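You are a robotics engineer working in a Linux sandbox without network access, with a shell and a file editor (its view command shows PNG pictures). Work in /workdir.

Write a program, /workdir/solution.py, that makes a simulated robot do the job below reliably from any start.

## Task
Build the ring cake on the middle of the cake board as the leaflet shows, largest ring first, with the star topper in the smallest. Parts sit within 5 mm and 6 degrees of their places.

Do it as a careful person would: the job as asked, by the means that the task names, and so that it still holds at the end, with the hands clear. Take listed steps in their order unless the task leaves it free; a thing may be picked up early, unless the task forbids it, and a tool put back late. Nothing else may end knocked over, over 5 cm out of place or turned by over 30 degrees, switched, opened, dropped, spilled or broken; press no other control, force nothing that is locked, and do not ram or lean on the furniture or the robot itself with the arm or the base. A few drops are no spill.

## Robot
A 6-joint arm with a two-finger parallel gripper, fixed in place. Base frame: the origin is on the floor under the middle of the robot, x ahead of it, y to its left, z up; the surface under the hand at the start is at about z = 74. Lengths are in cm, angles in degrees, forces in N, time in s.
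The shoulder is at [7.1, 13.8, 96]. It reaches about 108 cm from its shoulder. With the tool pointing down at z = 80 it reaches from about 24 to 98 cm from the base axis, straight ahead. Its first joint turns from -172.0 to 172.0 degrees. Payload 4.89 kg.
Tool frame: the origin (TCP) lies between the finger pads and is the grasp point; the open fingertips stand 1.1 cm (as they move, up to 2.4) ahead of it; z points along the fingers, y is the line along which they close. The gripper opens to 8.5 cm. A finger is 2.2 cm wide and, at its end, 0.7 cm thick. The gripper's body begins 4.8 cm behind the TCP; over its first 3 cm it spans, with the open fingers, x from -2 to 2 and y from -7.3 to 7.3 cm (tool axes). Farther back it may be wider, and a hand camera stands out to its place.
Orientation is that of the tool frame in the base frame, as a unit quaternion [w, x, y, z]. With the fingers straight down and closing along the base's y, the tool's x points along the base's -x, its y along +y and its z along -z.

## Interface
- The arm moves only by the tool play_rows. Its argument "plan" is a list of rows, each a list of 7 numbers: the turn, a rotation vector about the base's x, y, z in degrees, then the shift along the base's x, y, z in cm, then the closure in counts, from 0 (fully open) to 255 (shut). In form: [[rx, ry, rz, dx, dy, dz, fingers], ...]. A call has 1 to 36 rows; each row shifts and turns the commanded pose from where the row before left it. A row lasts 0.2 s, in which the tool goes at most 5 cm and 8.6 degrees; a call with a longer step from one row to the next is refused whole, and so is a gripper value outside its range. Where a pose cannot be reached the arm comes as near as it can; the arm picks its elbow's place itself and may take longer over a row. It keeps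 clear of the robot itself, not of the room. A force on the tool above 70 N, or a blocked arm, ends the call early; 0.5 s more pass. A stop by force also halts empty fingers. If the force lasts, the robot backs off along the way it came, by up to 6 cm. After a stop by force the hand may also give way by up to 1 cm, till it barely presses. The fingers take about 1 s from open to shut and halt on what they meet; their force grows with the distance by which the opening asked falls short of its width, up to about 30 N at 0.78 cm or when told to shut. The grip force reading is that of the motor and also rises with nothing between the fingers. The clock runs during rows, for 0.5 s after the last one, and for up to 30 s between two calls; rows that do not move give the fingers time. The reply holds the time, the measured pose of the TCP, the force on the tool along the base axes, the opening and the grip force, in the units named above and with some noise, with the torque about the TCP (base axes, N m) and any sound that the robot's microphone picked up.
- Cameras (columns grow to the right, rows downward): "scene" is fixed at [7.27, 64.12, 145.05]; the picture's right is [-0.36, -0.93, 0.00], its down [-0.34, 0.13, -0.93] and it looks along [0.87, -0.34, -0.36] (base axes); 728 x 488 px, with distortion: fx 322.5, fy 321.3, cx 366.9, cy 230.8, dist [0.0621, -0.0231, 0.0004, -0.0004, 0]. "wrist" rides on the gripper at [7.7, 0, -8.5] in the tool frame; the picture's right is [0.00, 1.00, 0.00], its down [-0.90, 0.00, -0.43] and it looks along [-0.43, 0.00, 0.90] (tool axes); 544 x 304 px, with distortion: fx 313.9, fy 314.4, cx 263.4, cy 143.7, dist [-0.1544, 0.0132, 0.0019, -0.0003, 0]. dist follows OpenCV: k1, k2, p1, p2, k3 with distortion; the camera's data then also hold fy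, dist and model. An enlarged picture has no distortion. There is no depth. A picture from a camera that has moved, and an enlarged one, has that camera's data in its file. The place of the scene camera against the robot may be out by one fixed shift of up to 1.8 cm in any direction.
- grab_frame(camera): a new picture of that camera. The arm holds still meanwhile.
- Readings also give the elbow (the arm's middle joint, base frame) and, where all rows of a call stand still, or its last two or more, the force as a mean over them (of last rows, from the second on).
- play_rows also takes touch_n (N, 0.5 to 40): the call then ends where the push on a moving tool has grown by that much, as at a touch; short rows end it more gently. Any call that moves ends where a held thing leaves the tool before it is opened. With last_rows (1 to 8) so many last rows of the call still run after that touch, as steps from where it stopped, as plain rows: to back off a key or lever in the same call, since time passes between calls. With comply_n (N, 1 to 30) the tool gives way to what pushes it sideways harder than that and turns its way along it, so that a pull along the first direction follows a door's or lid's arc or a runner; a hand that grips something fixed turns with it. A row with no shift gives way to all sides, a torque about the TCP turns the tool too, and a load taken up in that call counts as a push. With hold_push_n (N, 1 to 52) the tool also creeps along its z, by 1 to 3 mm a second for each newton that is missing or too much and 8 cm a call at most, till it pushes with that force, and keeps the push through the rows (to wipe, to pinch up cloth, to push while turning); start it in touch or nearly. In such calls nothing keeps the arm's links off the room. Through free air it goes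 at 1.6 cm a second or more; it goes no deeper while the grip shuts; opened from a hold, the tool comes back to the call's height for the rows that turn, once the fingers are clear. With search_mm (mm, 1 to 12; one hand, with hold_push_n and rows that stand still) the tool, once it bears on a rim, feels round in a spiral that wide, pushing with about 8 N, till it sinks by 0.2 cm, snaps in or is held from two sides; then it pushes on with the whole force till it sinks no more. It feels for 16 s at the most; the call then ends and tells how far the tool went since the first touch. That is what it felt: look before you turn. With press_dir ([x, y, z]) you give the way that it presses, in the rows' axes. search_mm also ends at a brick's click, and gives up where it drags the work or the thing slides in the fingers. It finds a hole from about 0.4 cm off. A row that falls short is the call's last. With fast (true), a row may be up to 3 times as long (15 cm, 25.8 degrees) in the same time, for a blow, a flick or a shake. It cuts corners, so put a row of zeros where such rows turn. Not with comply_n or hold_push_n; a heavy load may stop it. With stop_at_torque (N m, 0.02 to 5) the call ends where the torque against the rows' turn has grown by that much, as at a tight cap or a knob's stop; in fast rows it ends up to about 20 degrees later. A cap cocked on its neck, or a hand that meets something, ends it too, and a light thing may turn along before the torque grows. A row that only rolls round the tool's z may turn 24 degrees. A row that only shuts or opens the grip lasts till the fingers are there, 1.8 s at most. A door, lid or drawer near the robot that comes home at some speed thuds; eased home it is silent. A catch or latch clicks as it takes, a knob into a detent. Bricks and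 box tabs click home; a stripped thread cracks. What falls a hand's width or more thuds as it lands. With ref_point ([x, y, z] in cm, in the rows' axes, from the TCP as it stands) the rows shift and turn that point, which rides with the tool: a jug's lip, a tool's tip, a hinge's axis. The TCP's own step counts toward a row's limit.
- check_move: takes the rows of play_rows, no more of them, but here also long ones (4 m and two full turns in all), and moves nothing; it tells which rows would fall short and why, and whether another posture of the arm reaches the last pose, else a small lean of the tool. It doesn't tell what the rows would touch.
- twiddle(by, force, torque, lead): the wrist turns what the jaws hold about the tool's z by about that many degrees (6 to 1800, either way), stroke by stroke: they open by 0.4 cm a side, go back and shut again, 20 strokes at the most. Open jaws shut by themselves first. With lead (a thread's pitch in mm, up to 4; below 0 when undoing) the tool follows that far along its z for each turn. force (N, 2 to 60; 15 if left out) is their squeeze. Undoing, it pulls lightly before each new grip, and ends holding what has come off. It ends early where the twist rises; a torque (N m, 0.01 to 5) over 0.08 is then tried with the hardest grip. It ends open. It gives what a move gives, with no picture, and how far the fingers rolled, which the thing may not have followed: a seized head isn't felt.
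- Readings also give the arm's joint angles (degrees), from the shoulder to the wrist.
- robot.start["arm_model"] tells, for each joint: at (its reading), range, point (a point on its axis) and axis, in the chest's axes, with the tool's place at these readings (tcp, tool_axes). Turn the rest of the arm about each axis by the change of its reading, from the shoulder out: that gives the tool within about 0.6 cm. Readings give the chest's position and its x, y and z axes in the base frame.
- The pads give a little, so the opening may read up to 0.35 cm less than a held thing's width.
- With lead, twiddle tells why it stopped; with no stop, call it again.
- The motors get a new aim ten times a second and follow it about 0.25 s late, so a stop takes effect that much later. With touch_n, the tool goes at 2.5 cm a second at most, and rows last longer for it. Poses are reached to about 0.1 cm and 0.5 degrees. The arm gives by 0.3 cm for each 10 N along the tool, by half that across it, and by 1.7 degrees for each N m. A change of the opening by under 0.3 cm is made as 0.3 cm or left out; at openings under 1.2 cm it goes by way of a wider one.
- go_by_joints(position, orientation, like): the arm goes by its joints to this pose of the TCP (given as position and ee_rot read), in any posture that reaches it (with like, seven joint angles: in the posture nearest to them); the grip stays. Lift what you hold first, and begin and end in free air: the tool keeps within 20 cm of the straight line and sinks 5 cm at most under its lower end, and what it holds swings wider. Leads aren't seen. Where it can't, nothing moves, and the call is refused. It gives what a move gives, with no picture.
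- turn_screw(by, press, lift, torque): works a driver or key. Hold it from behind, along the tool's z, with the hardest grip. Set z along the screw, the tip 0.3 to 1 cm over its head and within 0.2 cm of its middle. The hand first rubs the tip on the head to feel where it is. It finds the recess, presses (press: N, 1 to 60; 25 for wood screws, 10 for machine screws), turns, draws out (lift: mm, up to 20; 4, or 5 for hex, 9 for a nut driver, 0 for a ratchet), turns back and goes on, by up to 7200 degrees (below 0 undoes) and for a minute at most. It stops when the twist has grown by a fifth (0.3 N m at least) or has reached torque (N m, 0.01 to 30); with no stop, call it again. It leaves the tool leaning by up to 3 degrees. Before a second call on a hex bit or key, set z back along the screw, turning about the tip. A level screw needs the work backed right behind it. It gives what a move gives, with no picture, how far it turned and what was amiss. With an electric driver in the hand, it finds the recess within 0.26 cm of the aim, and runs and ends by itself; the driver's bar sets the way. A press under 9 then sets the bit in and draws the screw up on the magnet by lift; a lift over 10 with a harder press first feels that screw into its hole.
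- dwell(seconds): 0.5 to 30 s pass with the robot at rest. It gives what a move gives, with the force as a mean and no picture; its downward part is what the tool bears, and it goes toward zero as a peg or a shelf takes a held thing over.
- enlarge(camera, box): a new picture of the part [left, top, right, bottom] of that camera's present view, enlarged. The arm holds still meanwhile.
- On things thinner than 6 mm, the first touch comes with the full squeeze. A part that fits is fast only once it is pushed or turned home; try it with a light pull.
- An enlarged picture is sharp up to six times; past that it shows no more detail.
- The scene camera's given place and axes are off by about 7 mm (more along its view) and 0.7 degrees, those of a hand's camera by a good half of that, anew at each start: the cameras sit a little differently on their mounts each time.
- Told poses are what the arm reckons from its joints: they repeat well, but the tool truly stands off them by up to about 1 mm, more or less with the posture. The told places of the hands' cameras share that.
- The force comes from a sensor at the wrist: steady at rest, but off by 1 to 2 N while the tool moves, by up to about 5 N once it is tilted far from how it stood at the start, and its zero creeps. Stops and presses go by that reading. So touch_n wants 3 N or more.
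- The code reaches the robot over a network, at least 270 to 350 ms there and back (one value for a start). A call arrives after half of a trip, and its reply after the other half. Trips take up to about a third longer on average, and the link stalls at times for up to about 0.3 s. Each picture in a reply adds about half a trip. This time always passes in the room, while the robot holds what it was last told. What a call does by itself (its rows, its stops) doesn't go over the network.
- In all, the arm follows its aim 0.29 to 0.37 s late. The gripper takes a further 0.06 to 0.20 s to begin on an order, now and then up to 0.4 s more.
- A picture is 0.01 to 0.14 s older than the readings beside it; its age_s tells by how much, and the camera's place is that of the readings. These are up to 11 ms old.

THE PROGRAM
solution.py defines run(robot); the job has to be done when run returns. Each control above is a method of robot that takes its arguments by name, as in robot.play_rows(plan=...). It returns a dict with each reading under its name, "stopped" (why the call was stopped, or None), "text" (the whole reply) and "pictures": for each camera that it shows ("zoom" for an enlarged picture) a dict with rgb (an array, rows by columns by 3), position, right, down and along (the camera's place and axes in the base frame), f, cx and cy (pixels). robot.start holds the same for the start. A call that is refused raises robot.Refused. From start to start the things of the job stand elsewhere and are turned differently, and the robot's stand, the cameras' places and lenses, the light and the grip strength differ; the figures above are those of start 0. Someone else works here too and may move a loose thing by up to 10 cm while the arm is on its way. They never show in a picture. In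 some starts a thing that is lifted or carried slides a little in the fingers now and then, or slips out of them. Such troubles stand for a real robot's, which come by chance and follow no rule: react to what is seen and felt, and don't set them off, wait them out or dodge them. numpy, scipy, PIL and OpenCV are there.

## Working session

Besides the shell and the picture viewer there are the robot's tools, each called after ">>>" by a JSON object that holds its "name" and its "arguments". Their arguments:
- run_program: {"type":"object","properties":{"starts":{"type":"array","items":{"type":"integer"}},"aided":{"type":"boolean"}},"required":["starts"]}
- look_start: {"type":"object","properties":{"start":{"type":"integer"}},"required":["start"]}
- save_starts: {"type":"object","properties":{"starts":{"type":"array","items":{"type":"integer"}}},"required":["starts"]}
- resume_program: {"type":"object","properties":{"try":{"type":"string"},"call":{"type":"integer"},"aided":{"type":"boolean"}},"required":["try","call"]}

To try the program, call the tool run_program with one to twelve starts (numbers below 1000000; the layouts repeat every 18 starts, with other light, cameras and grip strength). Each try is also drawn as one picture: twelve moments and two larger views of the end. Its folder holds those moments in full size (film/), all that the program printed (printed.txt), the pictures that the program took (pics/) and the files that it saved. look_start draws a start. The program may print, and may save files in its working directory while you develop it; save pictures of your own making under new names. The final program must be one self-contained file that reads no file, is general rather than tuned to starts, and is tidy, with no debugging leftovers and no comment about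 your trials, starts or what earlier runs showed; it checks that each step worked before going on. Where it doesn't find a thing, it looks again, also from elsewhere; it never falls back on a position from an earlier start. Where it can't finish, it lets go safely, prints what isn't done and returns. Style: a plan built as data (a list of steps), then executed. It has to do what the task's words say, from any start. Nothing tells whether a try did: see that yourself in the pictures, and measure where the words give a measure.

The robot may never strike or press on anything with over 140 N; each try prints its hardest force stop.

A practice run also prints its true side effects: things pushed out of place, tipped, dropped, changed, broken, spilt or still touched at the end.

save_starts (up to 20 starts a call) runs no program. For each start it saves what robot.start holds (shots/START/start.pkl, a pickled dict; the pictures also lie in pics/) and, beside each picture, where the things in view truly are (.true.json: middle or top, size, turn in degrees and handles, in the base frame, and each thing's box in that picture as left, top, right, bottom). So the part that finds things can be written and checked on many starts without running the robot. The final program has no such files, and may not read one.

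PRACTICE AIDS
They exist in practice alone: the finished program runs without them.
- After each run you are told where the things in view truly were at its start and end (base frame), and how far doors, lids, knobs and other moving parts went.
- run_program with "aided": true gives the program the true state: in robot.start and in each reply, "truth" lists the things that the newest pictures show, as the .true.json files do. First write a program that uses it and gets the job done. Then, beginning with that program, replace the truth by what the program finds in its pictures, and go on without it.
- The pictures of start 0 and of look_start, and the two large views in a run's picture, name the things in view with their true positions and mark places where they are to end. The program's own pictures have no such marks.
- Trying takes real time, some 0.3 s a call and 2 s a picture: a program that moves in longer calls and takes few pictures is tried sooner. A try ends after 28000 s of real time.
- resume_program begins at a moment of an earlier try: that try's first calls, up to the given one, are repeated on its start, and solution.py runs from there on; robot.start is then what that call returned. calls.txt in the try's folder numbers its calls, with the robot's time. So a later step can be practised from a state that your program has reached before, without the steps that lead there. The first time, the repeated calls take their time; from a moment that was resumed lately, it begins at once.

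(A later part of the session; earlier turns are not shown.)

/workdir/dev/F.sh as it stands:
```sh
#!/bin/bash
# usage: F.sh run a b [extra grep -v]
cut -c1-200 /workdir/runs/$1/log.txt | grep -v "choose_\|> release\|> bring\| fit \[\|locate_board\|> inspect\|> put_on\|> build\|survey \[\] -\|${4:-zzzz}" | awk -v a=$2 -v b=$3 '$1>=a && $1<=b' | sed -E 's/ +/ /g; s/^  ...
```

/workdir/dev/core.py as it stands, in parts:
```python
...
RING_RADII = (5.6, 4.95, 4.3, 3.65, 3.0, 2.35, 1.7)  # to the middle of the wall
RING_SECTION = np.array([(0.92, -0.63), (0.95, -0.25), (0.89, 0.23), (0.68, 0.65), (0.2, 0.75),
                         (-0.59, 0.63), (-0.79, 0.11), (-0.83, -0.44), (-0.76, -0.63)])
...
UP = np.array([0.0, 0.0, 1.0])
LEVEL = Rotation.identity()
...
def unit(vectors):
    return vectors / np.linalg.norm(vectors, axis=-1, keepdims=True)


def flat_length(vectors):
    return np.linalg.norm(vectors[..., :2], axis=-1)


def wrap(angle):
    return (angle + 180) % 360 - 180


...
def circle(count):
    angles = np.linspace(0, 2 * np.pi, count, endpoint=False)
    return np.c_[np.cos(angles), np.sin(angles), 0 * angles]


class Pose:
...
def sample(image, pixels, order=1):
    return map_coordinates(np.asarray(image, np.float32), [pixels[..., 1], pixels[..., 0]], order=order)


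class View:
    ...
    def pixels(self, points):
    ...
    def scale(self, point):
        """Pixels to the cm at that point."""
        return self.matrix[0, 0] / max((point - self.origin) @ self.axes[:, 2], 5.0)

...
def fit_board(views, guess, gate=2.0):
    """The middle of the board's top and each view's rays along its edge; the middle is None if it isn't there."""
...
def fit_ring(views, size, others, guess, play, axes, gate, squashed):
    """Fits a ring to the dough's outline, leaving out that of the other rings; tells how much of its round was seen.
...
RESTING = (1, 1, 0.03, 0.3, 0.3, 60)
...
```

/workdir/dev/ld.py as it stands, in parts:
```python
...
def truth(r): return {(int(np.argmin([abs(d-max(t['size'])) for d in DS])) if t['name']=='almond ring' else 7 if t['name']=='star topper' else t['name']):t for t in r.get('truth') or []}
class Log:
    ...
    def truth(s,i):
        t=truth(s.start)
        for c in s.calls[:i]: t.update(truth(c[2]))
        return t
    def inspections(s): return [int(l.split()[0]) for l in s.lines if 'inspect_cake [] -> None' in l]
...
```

View /workdir/pics/insp.png

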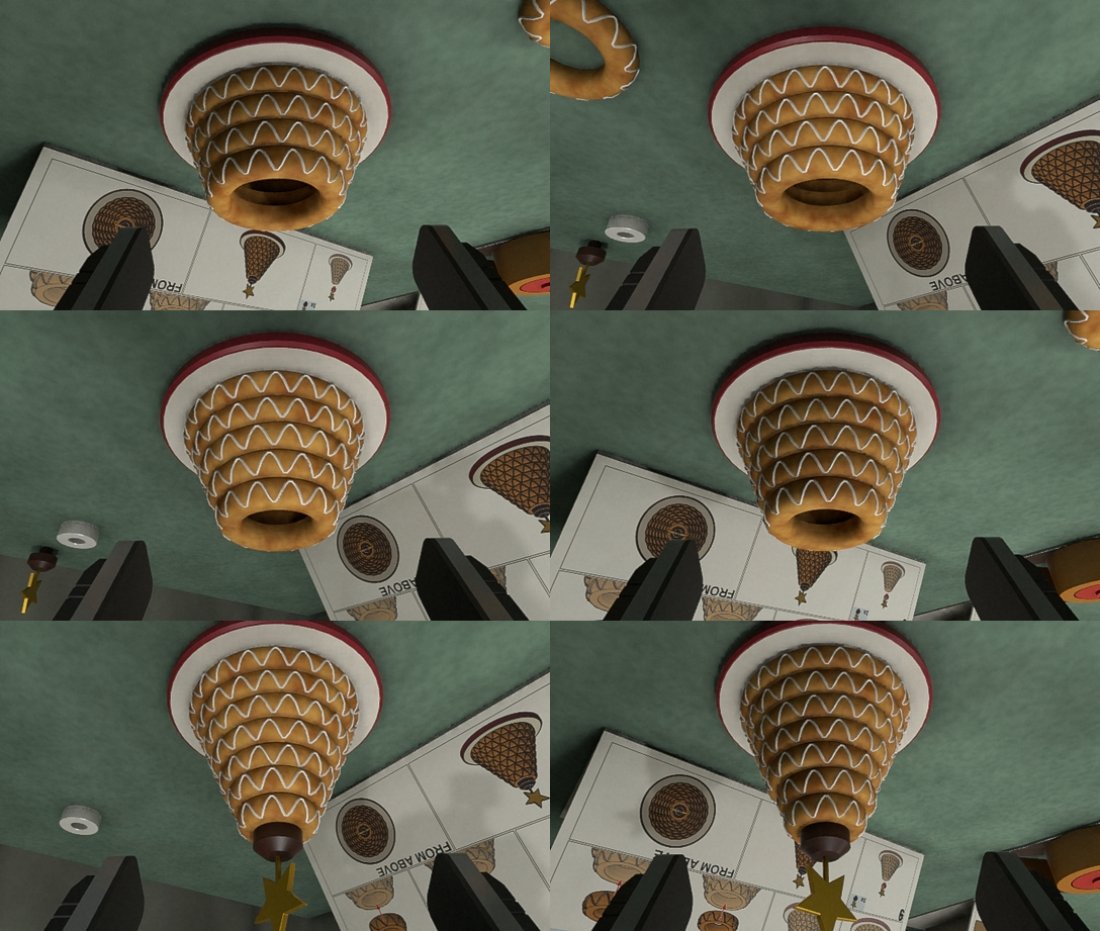

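```bash
cd /workdir/dev; cat > w1.py <<'E'
from ld import *
import time
def icing(views, size, middles):
    spokes = circle(int(RING_RADII[size] * 50))
    wall = np.vstack([(RING_RADII[size] + out) * spokes + up * UP for out, up in RING_SECTION[1:3].tolist()+[(0.78,0.45)]])
    pattern = 0
    for view in views:
        fine, coarse = (cv2.GaussianBlur(view.yellow, (0, 0), width * view.scale(middles[0])) for width in (0.12, 0.4))
        facing = unit(wall * (1, 1, 0)) @ unit((view.origin - middles[0]) * (1, 1, 0)) > 0.5
        pattern = pattern + facing * sample(fine - coarse, view.pixels(middles[:, None] + wall))
    return unit(pattern)
shifts=np.array(list(itertools.product(np.linspace(-.4,.4,17),np.linspace(-.4,.4,17),[0])))
for run in sys.argv[1:]:
    L=Log(run); print(run); stored={}
    for c in L.inspections():
        z=[q for q in L.zooms if q<=c][-2:]
        if len(z)<2 or z[0]<c-4: continue
        V=[L.view(i) for i in z]; T=L.truth(c); tb=np.array([t for k,t in T.items() if 'board' in str(k)][0]['centre'])
        b=fit_board(V,np.r_[tb[:2],L.board[2]])[0]
        on=sorted([k for k in range(7) if k in T and flat_length(np.array(T[k]['centre'])-tb)<9],key=lambda k:-T[k]['centre'][2])
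        out=[]
        for n,k in enumerate(on):
            tc=np.array(T[k]['centre'])
            if n==0 and T[k]['tilt']<2:
                others={o:Pose(np.r_[np.array(T[o]['centre'][:2])+(b-tb)[:2],b[2]+0.75+1.5*o]) for o in on[1:]}
                p,seen=fit_ring(V,k,others,Pose(np.r_[tc[:2],b[2]+0.75+1.5*k]),RESTING,LEVEL,1.0,False)
                if k not in stored or flat_length(stored[k][2]-tc)>0.15 or abs(wrap(stored[k][3]-T[k]['yaw']))>2:
                    stored[k]=(p.at,icing(V,k,p.at[None])[0],tc,T[k]['yaw'])
                out.append('TOP%d true%s meas%s s%.2f |'%(k,(tc-tb)[:2],(p.at-b)[:2],seen))
            elif k in stored:
                s=icing(V,k,stored[k][0]+shifts)@stored[k][1]
                mv=flat_length(tc-stored[k][2])
                out.append('%d:%.2f/%.2f%s'%(k,s.max(),flat_length(shifts[s.argmax()]),' (MOVED %.1f y%d)'%(mv,wrap(stored[k][3]-T[k]['yaw'])) if mv>0.15 or abs(wrap(stored[k][3]-T[k]['yaw']))>2 else ''))
        print(c,(b-tb)[:2],' '.join(out))
E
for s in 14 1 3 7 11 0; do python w1.py 018_start$s > /tmp/w1_$s.txt 2>&1 & done; wait; cat /tmp/w1_{14,1,3,7,11,0}.txt | cut -c1-200
```

```text
018_start14
89 [0.13 0.03] TOP0 true[0. 0.] meas[-0.13 -0.01] s1.00 |
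133 [0.11 0.02] TOP1 true[0.1 0. ] meas[-0.04  0.02] s1.00 | 0:0.99/0.00
165 [0.13 0.01] TOP2 true[0.1 0. ] meas[0.01 0.04] s0.93 | 1:0.98/0.05 0:0.99/0.00
195 [0.13 0.01] TOP3 true[0.2 0. ] meas[ 0.05 -0.03] s0.83 | 2:0.99/0.00 1:0.98/0.05 0:0.99/0.00
225 [0.13 0.03] TOP4 true[ 0.2 -0.1] meas[ 0.12 -0.1 ] s0.87 | 3:0.99/0.05 2:0.99/0.00 1:0.98/0.05 0:0.98/0.00
263 [0.12 0.02] TOP5 true[0.1 0.1] meas[-0.    0.09] s0.83 | 4:0.99/0.00 3:0.99/0.05 2:0.99/0.00 1:0.97/0.05 0:0.99/0.00
295 [0.13 0.03] TOP6 true[0.2 0. ] meas[0.09 0.02] s0.87 | 5:0.99/0.00 4:0.99/0.00 3:0.98/0.05 2:0.99/0.00 1:0.97/0.05 0:0.98/0.00
323 [0.14 0.03] TOP6 true[0.2 0. ] meas[0.11 0.  ] s0.70 | 5:0.99/0.05 4:0.98/0.00 3:0.98/0.00 2:0.98/0.00 1:0.97/0.05 0:0.97/0.00
018_start1
115 [ 0.18 -0.09] TOP0 true[0.  0.1] meas[-0.07  0.07] s1.00 |
159 [ 0.18 -0.07] TOP1 true[0.1 0.1] meas[-0.04  0.11] s1.00 | 0:0.99/0.00
190 [ 0.18 -0.07] TOP2 true[0.1 0. ] meas[-0.02 -0.  ] s0.93 | 1:0.99/0.00 0:0.99/0.00
224 [ 0.17 -0.05] TOP3 true[0.1 0. ] meas[ 0.04 -0.04] s0.83 | 2:0.99/0.00 1:0.99/0.00 0:0.99/0.05
256 [ 0.16 -0.06] TOP4 true[0.1 0. ] meas[-0.   -0.01] s0.83 | 3:0.99/0.00 2:0.99/0.00 1:0.99/0.00 0:0.99/0.05
290 [ 0.17 -0.06] TOP5 true[0.1 0.1] meas[0.08 0.09] s0.87 | 4:0.98/0.00 3:0.99/0.00 2:0.99/0.00 1:0.99/0.00 0:0.98/0.05
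323 [ 0.19 -0.06] TOP6 true[0.3 0. ] meas[0.25 0.03] s0.80 | 5:0.98/0.00 4:0.98/0.00 3:0.99/0.00 2:0.99/0.00 1:0.99/0.00 0:0.98/0.05
345 [ 0.16 -0.06] TOP6 true[ 0.5 -0.1] meas[ 0.5  -0.23] s0.87 | 5:0.41/0.07 (MOVED 0.9 y-18) 4:0.25/0.57 (MOVED 0.4 y4) 3:0.99/0.11 2:0.99/0.05 1:0.99/0.05 0:0.99/0.05
371 [ 0.17 -0.05] TOP5 true[ 0.6 -0.7] meas[ 0.48 -0.67] s0.80 | 4:0.23/0.57 (MOVED 0.4 y4) 3:0.99/0.11 2:0.98/0.05 1:0.99/0.05 0:0.99/0.05
401 [ 0.17 -0.07] TOP5 true[0.2 0.1] meas[0.09 0.07] s0.80 | 4:0.29/0.47 (MOVED 0.4 y4) 3:0.99/0.11 2:0.99/0.05 1:0.99/0.00 0:0.98/0.00
432 [ 0.18 -0.06] TOP6 true[0.2 0. ] meas[0.15 0.  ] s0.80 | 5:0.98/0.00 4:0.24/0.47 (MOVED 0.4 y4) 3:0.99/0.11 2:0.99/0.07 1:0.99/0.05 0:0.99/0.05
459 [ 0.17 -0.06] TOP6 true[0.2 0. ] meas[0.16 0.  ] s0.63 | 5:0.98/0.00 4:0.24/0.57 (MOVED 0.4 y4) 3:0.99/0.11 2:0.98/0.07 1:0.98/0.05 0:0.98/0.05
018_start3
79 [ 0.09 -0.03] TOP0 true[0. 0.] meas[-0.03  0.03] s1.00 |
104 [ 0.08 -0.06] TOP0 true[0. 0.] meas[-0.02  0.03] s1.00 |
159 [ 0.07 -0.06] TOP1 true[0.1 0.1] meas[0.05 0.12] s1.00 | 0:0.98/0.05
193 [ 0.08 -0.05] TOP2 true[0.1 0. ] meas[ 0.07 -0.01] s0.93 | 1:0.98/0.00 0:0.99/0.00
226 [ 0.07 -0.12] TOP3 true[ 0.1 -0.2] meas[ 0.03 -0.1 ] s0.90 | 2:0.17/0.40 (MOVED 1.4 y13) 1:0.82/0.15 0:0.98/0.05
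257 [ 0.06 -0.14] TOP2 true[-0.2  1.3] meas[-0.19  1.42] s0.97 | 1:0.82/0.10 0:0.99/0.00
292 [ 0.07 -0.13] TOP1 true[0.1 0.1] meas[0.   0.19] s1.00 | 0:0.99/0.00
323 [ 0.05 -0.11] TOP2 true[ 0.  -0.2] meas[ 0.01 -0.11] s0.93 | 1:0.98/0.15 0:0.98/0.07
370 [ 0.07 -0.12] TOP2 true[ 0.  -0.2] meas[ 0.01 -0.11] s0.93 | 1:0.97/0.11 0:0.99/0.05
418 [ 0.07 -0.11] TOP3 true[ 0.  -0.1] meas[-0.03 -0.04] s0.87 | 2:0.99/0.00 1:0.98/0.15 0:0.99/0.05
446 [ 0.07 -0.12] TOP2 true[ 0.1 -0.2] meas[-0.   -0.11] s0.93 | 1:0.97/0.10 0:0.98/0.05
482 [ 0.06 -0.13] TOP3 true[0.1 0. ] meas[0.07 0.03] s0.87 | 2:0.99/0.05 1:0.98/0.10 0:0.98/0.05
516 [ 0.09 -0.12] TOP4 true[ 0.  -0.1] meas[-0.06 -0.05] s0.80 | 3:0.98/0.05 2:0.99/0.05 1:0.97/0.16 0:0.98/0.05
552 [ 0.07 -0.12] TOP5 true[ 0.2 -0.3] meas[ 0.18 -0.28] s0.80 | 4:0.11/0.57 (MOVED 0.7 y-5) 3:0.96/0.05 2:0.99/0.05 1:0.97/0.10 0:0.98/0.05
586 [ 0.06 -0.12] TOP4 true[-0.5 -0.4] meas[-0.65 -0.3 ] s0.77 | 3:0.97/0.05 2:0.98/0.00 1:0.97/0.10 0:0.97/0.05
615 [ 0.07 -0.13] TOP3 true[ 0.1 -0.1] meas[0.01 0.11] s0.67 | 2:0.99/0.07 1:0.98/0.10 0:0.98/0.00
644 [ 0.07 -0.12] TOP4 true[ 0.1 -0.1] meas[-0.02  0.01] s0.77 | 3:0.99/0.00 2:0.99/0.05 1:0.97/0.11 0:0.98/0.05
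680 [ 0.09 -0.08] TOP5 true[ 0.  -0.3] meas[-0.02 -0.17] s0.77 | 4:0.99/0.05 3:0.98/0.05 2:0.98/0.05 1:0.97/0.16 0:0.98/0.05
714 [ 0.06 -0.11] TOP4 true[ 0.1 -0.1] meas[0.04 0.04] s0.80 | 3:0.99/0.00 2:0.98/0.05 1:0.97/0.15 0:0.97/0.05
747 [ 0.08 -0.1 ] TOP3 true[ 0.1 -0.1] meas[0.06 0.06] s0.73 | 2:0.99/0.05 1:0.97/0.16 0:0.98/0.05
775 [ 0.07 -0.12] TOP2 true[ 0.1 -0.2] meas[ 0.02 -0.11] s0.80 | 1:0.98/0.10 0:0.98/0.05
809 [ 0.08 -0.13] TOP3 true[0.1 0. ] meas[0.02 0.08] s0.73 | 2:0.99/0.05 1:0.98/0.11 0:0.98/0.00
844 [ 0.05 -0.12] TOP4 true[ 0.  -0.2] meas[ 0.02 -0.06] s0.73 | 3:0.99/0.10 2:0.99/0.00 1:0.98/0.10 0:0.98/0.05
874 [ 0.08 -0.13] TOP5 true[ 0.1 -0.2] meas[-0.01 -0.06] s0.70 | 4:0.99/0.05 3:0.98/0.05 2:0.98/0.05 1:0.97/0.10 0:0.98/0.00
903 [ 0.06 -0.12] TOP6 true[ 0.2 -0.3] meas[ 0.12 -0.25] s0.73 | 5:0.97/0.05 4:0.99/0.05 3:0.99/0.10 2:0.99/0.05 1:0.98/0.10 0:0.98/0.00
935 [ 0.06 -0.13] TOP6 true[ 0.  -0.1] meas[-0.06  0.02] s0.73 | 5:0.98/0.05 4:0.99/0.10 3:0.99/0.10 2:0.98/0.07 1:0.98/0.10 0:0.98/0.00
966 [ 0.08 -0.11] TOP5 true[ 0.1 -0.2] meas[ 0.   -0.08] s0.73 | 4:0.99/0.05 3:0.98/0.05 2:0.99/0.05 1:0.96/0.11 0:0.98/0.05
1002 [ 0.07 -0.12] TOP4 true[ 0.1 -0.1] meas[-0.06 -0.08] s0.73 | 3:0.99/0.10 2:0.98/0.05 1:0.98/0.10 0:0.98/0.00
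1036 [ 0.06 -0.12] TOP5 true[ 0.1 -0.3] meas[-0.03 -0.13] s0.67 | 4:0.99/0.07 3:0.99/0.10 2:0.98/0.00 1:0.98/0.10 0:0.97/0.00
1074 [ 0.06 -0.1 ] TOP5 true[ 0.1 -0.2] meas[ 0.07 -0.03] s0.67 | 4:0.99/0.05 3:0.98/0.05 2:0.99/0.05 1:0.97/0.15 0:0.98/0.05
1105 [ 0.07 -0.12] TOP6 true[ 0.  -0.2] meas[-0.11 -0.12] s0.73 | 5:0.97/0.07 4:0.99/0.10 3:0.98/0.10 2:0.99/0.05 1:0.98/0.10 0:0.98/0.05
1138 [ 0.04 -0.1 ] TOP5 true[-1.   0.1] meas[-1.03  0.15] s0.93 | 4:0.94/0.07 3:0.99/0.10 2:0.99/0.00 1:0.98/0.15 0:0.98/0.07
1168 [ 0.07 -0.12] TOP5 true[ 0.  -0.2] meas[-0.05 -0.11] s0.87 | 4:0.99/0.10 3:0.98/0.05 2:0.99/0.05 1:0.97/0.10 0:0.98/0.05
1226 [ 0.08 -0.12] TOP5 true[ 0.  -0.2] meas[-0.06 -0.14] s0.87 | 4:0.98/0.10 3:0.99/0.05 2:0.98/0.05 1:0.97/0.11 0:0.98/0.05
1265 [ 0.06 -0.12] TOP6 true[ 0.1 -0.2] meas[-0.03 -0.12] s0.77 | 5:0.98/0.00 4:0.98/0.10 3:0.98/0.10 2:0.98/0.07 1:0.98/0.10 0:0.98/0.00
1294 [ 0.09 -0.09] TOP6 true[ 0.1 -0.2] meas[ 0.02 -0.1 ] s0.67 | 5:0.97/0.00 4:0.99/0.05 3:0.98/0.05 2:0.99/0.05 1:0.97/0.16 0:0.97/0.05
1319 [ 0.07 -0.11] TOP6 true[ 0.  -0.2] meas[-0.01 -0.14] s0.67 | 5:0.97/0.00 4:0.98/0.10 3:0.98/0.10 2:0.98/0.05 1:0.97/0.10 0:0.97/0.05
018_start7
84 [0.1  0.07] TOP0 true[-0.1  0. ] meas[-0.12  0.05] s1.00 |
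109 [0.09 0.08] TOP0 true[-0.1  0. ] meas[-0.11  0.04] s1.00 |
151 [0.09 0.06] TOP1 true[ 0.1 -0.1] meas[-0.11 -0.04] s1.00 | 0:0.99/0.00
181 [0.07 0.07] TOP2 true[0.1 0. ] meas[-0.02  0.02] s0.93 | 1:0.99/0.00 0:0.98/0.00
213 [0.08 0.06] TOP3 true[0.2 0. ] meas[0.1  0.01] s0.80 | 2:0.99/0.00 1:0.99/0.00 0:0.98/0.00
249 [0.11 0.07] TOP2 true[0.1 0. ] meas[0.01 0.04] s0.93 | 1:0.98/0.05 0:0.98/0.00
284 [0.1 0.1] TOP3 true[ 0.1 -0.1] meas[ 0.06 -0.05] s0.77 | 2:0.98/0.05 1:0.99/0.05 0:0.98/0.05
320 [0.07 0.08] TOP2 true[0.1 0. ] meas[0.03 0.05] s0.93 | 1:0.98/0.00 0:0.98/0.00
354 [0.08 0.08] TOP1 true[ 0.1 -0.1] meas[-0.14 -0.03] s1.00 | 0:0.98/0.00
389 [0.09 0.14] TOP2 true[-0.3 -0.1] meas[-0.32 -0.13] s1.00 | 1:0.17/0.22 (MOVED 3.7 y-26) 0:0.44/0.22 (MOVED 0.3 y-1)
423 [0.09 0.12] TOP2 true[0.  0.1] meas[-0.03  0.14] s1.00 | 1:0.18/0.27 (MOVED 3.7 y-26) 0:0.43/0.25 (MOVED 0.3 y-1)
455 [0.07 0.11] TOP3 true[0.1 0. ] meas[0.06 0.03] s0.83 | 2:0.98/0.00 1:0.18/0.25 (MOVED 3.7 y-26) 0:0.44/0.22 (MOVED 0.3 y-1)
489 [0.09 0.12] 3:0.15/0.57 (MOVED 0.9 y1) 2:0.08/0.47 (MOVED 0.5 y0) 1:0.12/0.57 (MOVED 3.4 y-26) 0:0.76/0.27 (MOVED 0.3 y-1)
549 [0.1  0.14] 3:0.20/0.29 (MOVED 4.9 y-58) 2:0.28/0.47 (MOVED 1.1 y-11) 1:0.20/0.21 (MOVED 3.9 y-29) 0:0.46/0.22 (MOVED 0.3 y-1)
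584 [0.06 0.13] 3:0.19/0.27 (MOVED 4.9 y-58) 2:0.33/0.45 (MOVED 1.1 y-11) 1:0.21/0.21 (MOVED 3.9 y-29) 0:0.46/0.22 (MOVED 0.3 y-1)
622 [0.1  0.12] 3:0.18/0.25 (MOVED 4.9 y-58) 2:0.30/0.45 (MOVED 1.1 y-11) 1:0.22/0.21 (MOVED 3.9 y-29) 0:0.45/0.21 (MOVED 0.3 y-1)
664 [0.06 0.16] TOP2 true[0.1 1.2] meas[0.18 1.15] s0.87 | 1:0.19/0.27 (MOVED 3.9 y-29) 0:0.45/0.22 (MOVED 0.3 y-1)
724 [0.1  0.13] TOP2 true[0.1 1.2] meas[0.15 1.22] s0.90 | 1:0.16/0.27 (MOVED 3.9 y-29) 0:0.46/0.18 (MOVED 0.3 y-1)
794 [0.07 0.13] TOP2 true[0.1 1.2] meas[0.14 1.18] s0.87 | 1:0.20/0.25 (MOVED 3.9 y-29) 0:0.42/0.25 (MOVED 0.3 y-1)
872 [0.1  0.16] TOP2 true[-0.3  0.9] meas[-0.25  0.88] s0.93 | 1:0.17/0.30 (MOVED 3.9 y-29) 0:0.42/0.22 (MOVED 0.3 y-1)
923 [0.1  0.12] TOP1 true[-2.5  2.5] meas[-2.56  2.5 ] s0.97 | 0:0.40/0.25 (MOVED 0.3 y-1)
951 [0.1  0.11] TOP1 true[-2.5  2.5] meas[-2.56  2.52] s0.97 | 0:0.42/0.21 (MOVED 0.3 y-1)
018_start11
78 [ 0.13 -0.03] TOP0 true[-0.1  0.1] meas[-0.15  0.12] s1.00 |
113 [ 0.12 -0.07] TOP1 true[ 0.1 -0.1] meas[-0.03  0.02] s1.00 | 0:0.99/0.05
151 [ 0.13 -0.05] TOP2 true[ 0.1 -0.1] meas[ 0.03 -0.02] s0.90 | 1:0.98/0.00 0:0.98/0.00
183 [ 0.11 -0.05] TOP1 true[ 0.1 -0.1] meas[-0.06 -0.  ] s1.00 | 0:0.98/0.00
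221 [ 0.1  -0.03] 2:0.22/0.32 (MOVED 0.4 y-11) 1:0.09/0.29 (MOVED 7.7 y90) 0:0.82/0.18 (MOVED 0.2 y1)
272 [ 0.1  -0.02] 2:0.22/0.32 (MOVED 1.4 y-3) 1:0.10/0.30 (MOVED 8.1 y90) 0:0.81/0.14 (MOVED 0.2 y1)
320 [ 0.1  -0.01] 2:0.21/0.25 (MOVED 1.4 y-3) 1:0.11/0.35 (MOVED 8.1 y90) 0:0.76/0.18 (MOVED 0.2 y1)
358 [ 0.1  -0.03] 2:0.19/0.25 (MOVED 1.4 y-3) 1:0.09/0.40 (MOVED 8.1 y90) 0:0.80/0.14 (MOVED 0.2 y1)
438 [ 0.09 -0.01] 2:0.20/0.25 (MOVED 1.4 y-3) 1:0.10/0.30 (MOVED 8.1 y90) 0:0.79/0.14 (MOVED 0.2 y1)
476 [ 0.08 -0.03] 2:0.21/0.32 (MOVED 1.4 y-3) 1:0.09/0.35 (MOVED 8.1 y90) 0:0.80/0.18 (MOVED 0.2 y1)
546 [ 0.11 -0.03] 2:0.20/0.32 (MOVED 1.4 y-3) 1:0.09/0.35 (MOVED 8.1 y90) 0:0.78/0.14 (MOVED 0.2 y1)
584 [ 0.1  -0.04] 2:0.21/0.32 (MOVED 1.4 y-3) 1:0.10/0.35 (MOVED 8.1 y90) 0:0.81/0.14 (MOVED 0.2 y1)
018_start0
84 [0.08 0.06] TOP0 true[0.1 0. ] meas[0.   0.02] s1.00 |
129 [0.09 0.06] TOP1 true[0. 0.] meas[-0.11 -0.04] s1.00 | 0:0.99/0.00
161 [0.07 0.08] TOP2 true[ 0.  -0.1] meas[-0.08 -0.11] s0.90 | 1:0.98/0.05 0:0.99/0.00
198 [0.09 0.08] TOP1 true[0. 0.] meas[-0.14 -0.05] s1.00 | 0:0.99/0.00
230 [0.09 0.08] TOP2 true[0.1 0. ] meas[-0.04 -0.02] s0.93 | 1:0.98/0.05 0:0.99/0.00
273 [0.07 0.09] TOP2 true[0.1 0. ] meas[ 0.01 -0.03] s0.93 | 1:0.98/0.05 0:0.99/0.00
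323 [0.07 0.06] TOP1 true[0. 0.] meas[-0.12 -0.03] s1.00 | 0:0.99/0.00
357 [0.08 0.08] TOP2 true[ 0.  -0.1] meas[-0.03 -0.03] s0.93 | 1:0.99/0.00 0:0.99/0.00
388 [0.07 0.08] TOP3 true[0.1 0. ] meas[ 0.15 -0.02] s0.87 | 2:0.96/0.07 1:0.98/0.05 0:0.99/0.00
427 [0.08 0.07] TOP3 true[0.1 0. ] meas[ 0.14 -0.02] s0.87 | 2:0.95/0.07 1:0.99/0.00 0:0.99/0.00
468 [0.09 0.07] TOP2 true[ 0.  -0.1] meas[-0.12 -0.03] s0.87 | 1:0.99/0.00 0:0.99/0.00
507 [0.09 0.06] TOP1 true[0. 0.] meas[-0.12 -0.04] s1.00 | 0:0.99/0.00
549 [0.08 0.08] TOP1 true[0. 0.] meas[-0.13 -0.04] s1.00 | 0:0.99/0.00
591 [0.08 0.08] TOP2 true[0.1 0. ] meas[-0.02 -0.03] s0.90 | 1:0.99/0.05 0:0.99/0.00
641 [0.08 0.06] TOP1 true[0. 0.] meas[-0.17 -0.01] s0.87 | 2:0.13/0.40 (MOVED 7.5 y-8) 0:0.93/0.00
707 [0.07 0.07] TOP2 true[ 0.  -0.1] meas[-0.09 -0.03] s0.90 | 1:0.99/0.05 0:0.99/0.00
737 [0.09 0.08] TOP3 true[0.1 0. ] meas[0.06 0.02] s0.87 | 2:0.99/0.05 1:0.99/0.07 0:0.99/0.00
785 [0.08 0.09] TOP2 true[ 0.1 -0.1] meas[-0.02 -0.04] s0.87 | 1:0.99/0.07 0:0.99/0.00
828 [0.08 0.08] TOP1 true[0. 0.] meas[-0.14 -0.03] s1.00 | 0:0.98/0.07
864 [0.09 0.07] TOP2 true[0. 0.] meas[-0.13  0.06] s0.93 | 1:0.95/0.05 0:0.97/0.11
894 [0.07 0.07] TOP3 true[0.1 0. ] meas[ 0.09 -0.04] s0.80 | 2:0.99/0.05 1:0.95/0.07 0:0.97/0.07
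924 [0.09 0.06] TOP4 true[0.1 0. ] meas[ 0.1  -0.03] s0.83 | 3:0.99/0.00 2:0.99/0.00 1:0.94/0.10 0:0.97/0.11
954 [0.08 0.08] TOP5 true[0.1 0. ] meas[0.09 0.04] s0.83 | 4:0.99/0.00 3:0.99/0.00 2:0.99/0.00 1:0.95/0.05 0:0.98/0.07
983 [0.09 0.08] TOP4 true[0.2 0. ] meas[ 0.11 -0.01] s0.80 | 3:0.99/0.05 2:0.99/0.00 1:0.95/0.05 0:0.97/0.07
1015 [0.08 0.06] TOP3 true[0.1 0. ] meas[ 0.08 -0.01] s0.83 | 2:0.99/0.00 1:0.95/0.11 0:0.97/0.11
1049 [0.1  0.07] TOP2 true[0. 0.] meas[-0.09  0.04] s0.97 | 1:0.95/0.05 0:0.97/0.07
1085 [0.08 0.08] TOP1 true[0.1 0. ] meas[-0.01  0.03] s0.97 | 0:0.96/0.07
1119 [0.07 0.07] TOP2 true[0. 0.] meas[-0.05 -0.01] s0.93 | 1:0.95/0.07 0:0.97/0.07
1152 [0.07 0.07] TOP1 true[0.1 0. ] meas[-0.14  0.07] s0.97 | 0:0.96/0.07
1188 [0.08 0.07] TOP2 true[0.  0.1] meas[-0.07  0.11] s0.97 | 1:0.94/0.05 0:0.97/0.07
1218 [0.09 0.06] TOP3 true[ 0.1 -0.1] meas[ 0.11 -0.07] s0.80 | 2:0.97/0.11 1:0.96/0.05 0:0.97/0.07
1262 [0.07 0.07] TOP3 true[ 0.1 -0.1] meas[ 0.13 -0.06] s0.80 | 2:0.98/0.11 1:0.95/0.05 0:0.98/0.07
1307 [0.09 0.08] TOP2 true[0.  0.1] meas[-0.   0.1] s0.93 | 1:0.94/0.05 0:0.97/0.07
1339 [0.09 0.08] TOP3 true[ 0.1 -0.1] meas[ 0.12 -0.04] s0.77 | 2:0.97/0.11 1:0.94/0.05 0:0.97/0.07
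1371 [0.05 0.06] TOP4 true[ 0.1 -0.1] meas[ 0.06 -0.12] s0.80 | 3:0.97/0.10 2:0.98/0.10 1:0.94/0.07 0:0.95/0.14
1405 [0.08 0.07] TOP3 true[0.1 0. ] meas[ 0.16 -0.01] s0.80 | 2:0.98/0.11 1:0.93/0.05 0:0.96/0.07
1451 [0.07 0.06] TOP3 true[0.1 0. ] meas[ 0.14 -0.03] s0.80 | 2:0.98/0.11 1:0.95/0.05 0:0.97/0.07
1497 [0.07 0.07] TOP2 true[0.1 0.1] meas[-0.06  0.08] s0.97 | 1:0.94/0.07 0:0.97/0.07
1530 [0.09 0.06] TOP1 true[0.1 0. ] meas[-0.12  0.07] s0.97 | 0:0.97/0.07
1560 [0.08 0.07] TOP1 true[0.  0.1] meas[-0.04  0.06] s1.00 | 0:0.98/0.07
1594 [0.08 0.07] TOP2 true[-0.1  0. ] meas[-0.18  0.06] s1.00 | 1:0.99/0.00 0:0.98/0.07
1625 [0.08 0.09] TOP3 true[0.1 0. ] meas[0.02 0.03] s0.83 | 2:0.99/0.10 1:0.99/0.00 0:0.97/0.07
1657 [0.1  0.06] TOP4 true[ 0.  -0.1] meas[-0.05 -0.11] s0.83 | 3:0.96/0.07 2:0.99/0.07 1:0.99/0.00 0:0.96/0.07
1695 [0.09 0.07] TOP5 true[ 0.2 -0.1] meas[ 0.1  -0.06] s0.80 | 4:1.00/0.00 3:0.96/0.05 2:0.99/0.07 1:0.99/0.00 0:0.97/0.07
1723 [0.09 0.06] TOP4 true[ 0.  -0.1] meas[-0.01 -0.1 ] s0.80 | 3:0.97/0.05 2:0.99/0.07 1:0.99/0.00 0:0.97/0.07
1765 [0.09 0.06] TOP3 true[0.1 0. ] meas[-0.04 -0.06] s0.60 | 2:0.86/0.10 4:0.10/0.53 (MOVED 6.0 y-25) 1:0.87/0.00 0:0.90/0.07
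1828 [0.08 0.03] TOP3 true[0.  0.2] meas[-0.15  0.11] s0.57 | 2:0.86/0.11 4:0.10/0.21 (MOVED 5.9 y-25) 1:0.88/0.00 0:0.89/0.11
1870 [0.1  0.05] TOP3 true[0.  0.2] meas[-0.12  0.17] s0.63 | 2:0.87/0.10 4:0.09/0.16 (MOVED 5.9 y-25) 1:0.89/0.00 0:0.90/0.07
1907 [0.09 0.07] TOP3 true[0.  0.2] meas[-0.12  0.15] s0.63 | 2:0.86/0.10 4:0.11/0.16 (MOVED 5.9 y-25) 1:0.88/0.00 0:0.91/0.05
1939 [0.1  0.09] TOP3 true[0.  0.2] meas[0.17 0.37] s0.73 | 2:0.85/0.10 4:0.13/0.18 (MOVED 5.9 y-25) 1:0.88/0.00 0:0.89/0.05
```

```bash
cd /workdir/dev; cat > w2.py <<'E'
from ld import *
import re
for run in sys.argv[1:]:
    L=Log(run); out=[]; I=set(L.inspections())
    for l in L.lines:
        if 'locate_board' in l and 'True' in l:
            c=int(l.split()[0]); 
            if c>330: break
            b=np.array(re.findall(r'\[([^\]]+)\]',l.split('True')[1])[0].split(),float)
            T=L.truth(c); tb=np.array([t for k,t in T.items() if 'board' in str(k)][0]['centre'])
            out.append('%s%s'%('I' if c in I else 'c',(b-tb)[:2]))
    print(run,tb,L.board,L.mount,' '.join(out))
E
python w2.py 018_start{14,1,3,7,11,0}; ./F.sh 018_start14 60 135
```

```text
018_start14 [71.1 -7.4 74.6] [71.19 -7.38 75.14] [ 0.07 -0.45  0.54 -0.48 -0.03  0.3 ] c[0.28 0.19] c[0.27 0.34] c[0.09 0.02] c[0.1  0.02] c[0.11 0.02] I[0.13 0.02] c[0.1  0.01] I[0.12 0.02] c[0.11 0.03] I[0.13 0.01] c[0.08 0.03] I[0.13 0.  ] c[0.1  0.04] I[0.14 0.03] c[0.08 0.02] I[0.13 0.02] c[0.07 0.01] I[0.13 0.02] c[0.08 0.01] I[0.14 0.02] c[0.1  0.01]
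018_start1 [ 90.  -18.   74.6] [ 90.16 -18.1   75.3 ] [-0.05  0.21  0.12  0.12 -0.11 -0.1 ] c[ 0.07 -0.23] c[ 0.09 -0.23] c[ 0.16 -0.1 ] c[ 0.16 -0.1 ] c[ 0.15 -0.11] c[ 0.15 -0.08] I[ 0.18 -0.09] c[ 0.15 -0.1 ] I[ 0.18 -0.07] c[ 0.15 -0.1 ] I[ 0.18 -0.07] c[ 0.16 -0.09] I[ 0.18 -0.05] c[ 0.17 -0.1 ] I[ 0.17 -0.07] c[ 0.17 -0.08] I[ 0.18 -0.07] c[ 0.14 -0.08] I[ 0.19 -0.06] c[ 0.17 -0.08] c[ 0.15 -0.08]
018_start3 [ 40.3 -58.6  74.6] [ 40.33 -58.71  75.1 ] [ 0.27 -0.14 -0.49  0.01  0.24  0.34] c[ 0.45 -0.13] c[ 0.17 -0.13] c[ 0.03 -0.01] c[ 0.04 -0.03] c[0.07 0.06] I[ 0.09 -0.03] c[ 0.04 -0.05] I[ 0.09 -0.06] c[ 0.04 -0.03] I[ 0.07 -0.06] c[ 0.05 -0.03] I[ 0.08 -0.05] c[0.05 0.  ] I[ 0.08 -0.12] c[ 0.04 -0.06] c[ 0.03 -0.06] I[ 0.06 -0.14] c[ 0.03 -0.08] c[ 0.04 -0.08] I[ 0.07 -0.13] c[ 0.05 -0.06] I[ 0.05 -0.11]
018_start7 [ 79.1 -17.2  74.6] [ 79.14 -17.12  75.05] [ 0.06 -0.34  0.28 -0.49 -0.1  -0.31] c[ 0.06 -0.01] c[0.11 0.09] c[0.04 0.08] c[0.03 0.07] c[0.01 0.1 ] I[0.1  0.07] c[0.04 0.05] I[0.09 0.07] c[0.04 0.14] I[0.09 0.06] c[0.02 0.08] I[0.07 0.07] c[0.02 0.1 ] I[0.08 0.05] c[0.04 0.1 ] c[0.03 0.12] I[0.11 0.07] c[0.04 0.13] I[0.1 0.1] c[0.02 0.09] c[0.02 0.11] I[0.07 0.08] c[0.01 0.1 ] c[0.02 0.11]
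018_start11 [ 40.1 -51.6  74.6] [ 40.37 -51.64  75.12] [-0.03 -0.27  0.53 -0.    0.29 -0.05] c[ 0.49 -0.3 ] c[ 0.6 -0.3] c[ 0.07 -0.04] c[ 0.06 -0.04] c[0.12 0.  ] I[ 0.14 -0.04] c[ 0.09 -0.06] I[ 0.12 -0.08] c[ 0.09 -0.03] I[ 0.14 -0.05] c[ 0.11 -0.03] c[ 0.11 -0.03] I[ 0.11 -0.05] c[ 0.08 -0.02] I[ 0.1  -0.04] c[0.08 0.01] c[0.12 0.04] c[ 0.02 -0.02] I[ 0.1  -0.03] c[ 0.09 -0.01] c[ 0.04 -0.02] I[ 0.1  -0.01]
018_start0 [ 75.  -18.   74.6] [ 75.04 -17.93  75.12] [-0.4   0.13  0.98  0.22 -0.16  0.29] c[0.   0.36] c[0.06 0.36] c[0.04 0.07] c[0.02 0.06] c[0.02 0.09] I[0.08 0.06] c[0.05 0.1 ] I[0.09 0.05] c[0.07 0.08] I[0.07 0.07] c[0.03 0.07] c[0.04 0.07] I[0.09 0.07] c[0.07 0.07] I[0.09 0.07] c[0.02 0.05] I[0.07 0.08] c[0.04 0.06] c[0.04 0.07] I[0.07 0.06]
68 truth 0 [75.3, 11.7, 74.8] yaw 3.0 tilt 0
69 truth 0 [75.3, 11.7, 74.7] yaw 3.0 tilt 0
70 truth 0 [75.2, 11.7, 74.7] yaw 2.0 tilt 0
71 truth 0 [75.2, 11.6, 74.7] yaw 1.0 tilt 0
72 pinch [2.0, 8] (0.95, 1.52, 11.6)
73 truth 0 [75.2, 11.7, 77.2] yaw 1.0 tilt 0
74 truth 0 [74.6, 9.2, 77.2] yaw 1.0 tilt 1
75 measure_held True ((0, P([ 0.06 -5.51 2.02] y15 t1.2)), P([74.7 9.33 77.01] y-0 t1.6), 12.6)
76 truth 0 [71.1, -7.5, 77.4] yaw 1.0 tilt 1
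77 truth 0 [71.2, -7.5, 77.4] yaw 1.0 tilt 1
79 truth 0 [71.0, -7.4, 77.4] yaw 1.0 tilt 1
80 truth 0 [71.1, -7.4, 76.0] yaw 1.0 tilt 0
80 lower [P([71.2 -7.38 75.89] y0 t0.0), 1.3] (P([71.17 -7.31 75.68] y0 t0.1), 11.8)
82 truth 0 [71.1, -7.4, 75.9] yaw 1.0 tilt 0
89 inspect_cake None 0:0.14
89 > take [1, 2.5]
113 truth 1 [73.5, -26.4, 74.8] yaw 31.0 tilt 0
114 truth 1 [73.5, -26.4, 74.7] yaw 31.0 tilt 0
118 pinch [2.0, 7] (1.21, 1.52, 9.1)
119 truth 1 [73.5, -26.4, 77.2] yaw 31.0 tilt 0
120 truth 1 [73.2, -23.7, 77.2] yaw 31.0 tilt 0
121 measure_held True ((1, P([-0.08 -4.93 2.05] y-15 t1.5)), P([ 73.28 -23.71 76.97] y-0 t1.3), 8.9)
122 truth 1 [71.2, -7.4, 78.9] yaw 31.0 tilt 1
124 truth 1 [71.2, -7.4, 77.4] yaw 31.0 tilt 0
124 lower [P([71.23 -7.38 77.39] y0 t0.0), 1.3] (P([71.28 -7.39 77.21] y0 t0.3), 8.5)
133 inspect_cake None 0:0.11 1:0.05
133 > take [2, 2.5]
```

```bash
cd /workdir/dev; ./F.sh 018_start11 183 480 | head -120
```

```text
183 inspect_cake None 0:0.18 1:0.03
183 > take [2, 2.5]
206 pinch [2.05, 6] (1.38, 1.65, 11.1)
207 truth 2 [22.5, -55.4, 77.2] yaw 33.0 tilt 0
208 truth 2 [25.0, -54.9, 77.2] yaw 33.0 tilt 0
209 measure_held True ((2, P([0.07 4.31 1.93] y-75 t0.9)), P([ 24.98 -54.83 77.14] y-0 t0.9), 10.8)
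210 truth 2 [40.4, -51.8, 80.3] yaw 33.0 tilt 1
212 truth 2 [40.4, -51.8, 78.9] yaw 32.0 tilt 0
212 lower [P([ 40.41 -51.65 78.87] y0 t0.0), 1.3] (P([ 40.44 -51.71 78.88] y-0 t0.4), 10.7)
213 truth cake board [40.1, -51.6, 74.6] yaw -136.0 tilt 0
213 truth 0 [40.0, -51.5, 75.9] yaw -44.0 tilt 0
213 truth 1 [32.7, -51.9, 77.2] yaw -81.0 tilt 5
213 truth 2 [40.0, -51.4, 78.0] yaw 41.0 tilt 24
214 truth 1 [32.7, -51.9, 76.6] yaw -82.0 tilt 19
214 truth 2 [40.1, -51.5, 78.2] yaw 43.0 tilt 27
221 inspect_cake None 0:0.16 1:0.31 2:0.92
221 > take [2, 1.3]
229 truth 1 [32.6, -51.9, 76.6] yaw -82.0 tilt 19
229 truth 2 [40.0, -51.6, 78.2] yaw 42.0 tilt 27
231 truth 1 [32.5, -51.9, 76.6] yaw -82.0 tilt 19
231 truth 2 [39.9, -51.6, 78.2] yaw 40.0 tilt 27
235 truth 1 [32.4, -51.9, 76.6] yaw -82.0 tilt 19
235 truth 2 [39.8, -51.7, 78.2] yaw 39.0 tilt 27
239 truth 1 [32.4, -51.8, 76.6] yaw -82.0 tilt 19
239 truth 2 [39.7, -51.7, 78.2] yaw 38.0 tilt 27
243 truth 1 [32.3, -51.8, 76.6] yaw -82.0 tilt 19
243 truth 2 [39.6, -51.8, 78.2] yaw 36.0 tilt 27
246 truth 2 [39.5, -51.8, 78.2] yaw 36.0 tilt 27
247 truth 1 [32.3, -51.8, 76.6] yaw -82.0 tilt 18
248 truth 1 [32.3, -51.8, 76.5] yaw -82.0 tilt 18
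248 pinch [2.05, 6] (1.28, 1.57, 14.9)
249 !! stopped in row 3: the held thing left the tool
249 truth 2 [39.0, -51.8, 78.2] yaw 35.0 tilt 27
249 MISHAP in play: stopped in row 3: the held thing left the tool
249 > let_go []
253 > survey []
272 inspect_cake None 0:0.18 1:0.34
272 > search [7, 15]
282 > search [2, 15]
292 > take [2, 2.5]
298 MISHAP in check_board: the board is not where it was
298 > let_go []
301 > survey []
320 inspect_cake None 0:0.19 1:0.46 2:8.33
320 > search [7, -15]
330 > take [2, 2.5]
336 MISHAP in check_board: the board is not where it was
336 > let_go []
339 > survey []
358 inspect_cake None 0:0.19 1:1.84 2:8.93
358 > search [7, 0]
368 > search [3, 0]
378 > take [2, 2.5]
416 MISHAP in pinch: the fingers found nothing to hold
416 > let_go []
419 > survey []
438 inspect_cake None 0:0.19 1:1.82 2:9.06
438 > search [7, 0]
448 > take [2, 2.5]
454 MISHAP in check_board: the board is not where it was
454 > let_go []
457 > survey []
476 inspect_cake None 0:0.19 1:1.88 2:9.03
476 > search [7, 0]
```

```bash
cd /workdir/dev; ./F.sh 018_start7 484 900 "truth [0-9] .*tilt [01]$" | head -100
```

```text
489 inspect_cake None 0:0.19 1:0.93 2:0.65 3:0.28 4:0.77
489 > take [4, 2.5]
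497 truth 4 [79.5, -17.7, 81.6] yaw 125.0 tilt 15
499 truth 4 [79.3, -17.3, 81.5] yaw 141.0 tilt 18
527 MISHAP in pinch: the fingers found nothing to hold
527 > let_go []
530 > survey []
549 inspect_cake None 0:0.24 1:3.51 2:0.74 3:1.97 4:0.40
549 > search [7, -15]
559 > take [4, 2.5]
562 MISHAP in check_board: the board is not where it was
562 > let_go []
565 > survey []
584 inspect_cake None 0:0.28 1:3.62 2:1.59 3:2.05 4:0.45
584 > search [7, 0]
594 > take [4, 2.5]
600 MISHAP in check_board: the board is not where it was
600 > let_go []
603 > survey []
622 inspect_cake None 0:0.26 1:3.61 2:1.55 3:2.03 4:0.44
622 > search [7, 0]
632 > take [4, 2.5]
642 truth 4 [79.3, -17.2, 81.5] yaw 140.0 tilt 18
646 truth 4 [79.2, -17.2, 81.6] yaw 139.0 tilt 18
649 truth 4 [79.1, -17.0, 81.6] yaw 136.0 tilt 18
649 pinch [2.1, 4] (1.64, 1.87, 7.1)
650 truth 3 [79.4, -7.4, 77.5] yaw 156.0 tilt 41
650 truth 4 [79.1, -17.0, 84.1] yaw 135.0 tilt 18
650 > park []
651 truth 4 [85.7, -1.1, 77.8] yaw 176.0 tilt 3
652 truth 4 [85.7, -1.2, 77.8] yaw 176.0 tilt 3
652 measure_held True ((4, P([ 0.17 -2.9 2.16] y-89 t21.4)), P([85.68 -1.03 77.6 ] y44 t2.7), 6.0)
655 lower [P([85.91 -1.25 74.6 ] y45 t0.0), 3.0] (P([85.98 -1.22 74.6 ] y45 t0.1), 6.2)
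664 inspect_cake None 0:0.25 1:3.59 2:1.14 3:1.83
664 > take [3, 2.5]
702 MISHAP in pinch: the fingers found nothing to hold
702 > let_go []
705 > survey []
724 inspect_cake None 0:0.25 1:3.61 2:1.17 3:1.65
724 > search [7, 0]
734 > take [3, 2.5]
772 MISHAP in pinch: the fingers found nothing to hold
772 > let_go []
775 > survey []
794 inspect_cake None 0:0.26 1:3.61 2:1.19 3:1.50
794 > search [7, 15]
804 > take [3, 2.5]
812 truth 3 [79.4, -7.4, 77.5] yaw 156.0 tilt 40
820 truth 3 [79.4, -7.3, 77.4] yaw 155.0 tilt 39
824 truth 3 [79.4, -7.2, 77.4] yaw 154.0 tilt 39
828 truth 3 [79.6, -6.2, 76.9] yaw 148.0 tilt 30
845 truth 3 [79.6, -6.1, 76.9] yaw 148.0 tilt 30
847 pinch [2.05, 5] (0.36, 0.62, 14.3)
848 truth 2 [78.7, -16.2, 80.1] yaw 47.0 tilt 15
848 truth 3 [79.7, -6.1, 76.9] yaw 148.0 tilt 30
848 > park []
849 !! stopped in row 1: the held thing left the tool
849 truth 3 [79.7, -6.0, 76.8] yaw 148.0 tilt 30
849 MISHAP in play: stopped in row 1: the held thing left the tool
849 > let_go []
853 > survey []
872 inspect_cake None 0:0.24 1:3.59 2:0.91
872 > search [7, -15]
882 > search [3, -15]
892 > take [2, 2.5]
```

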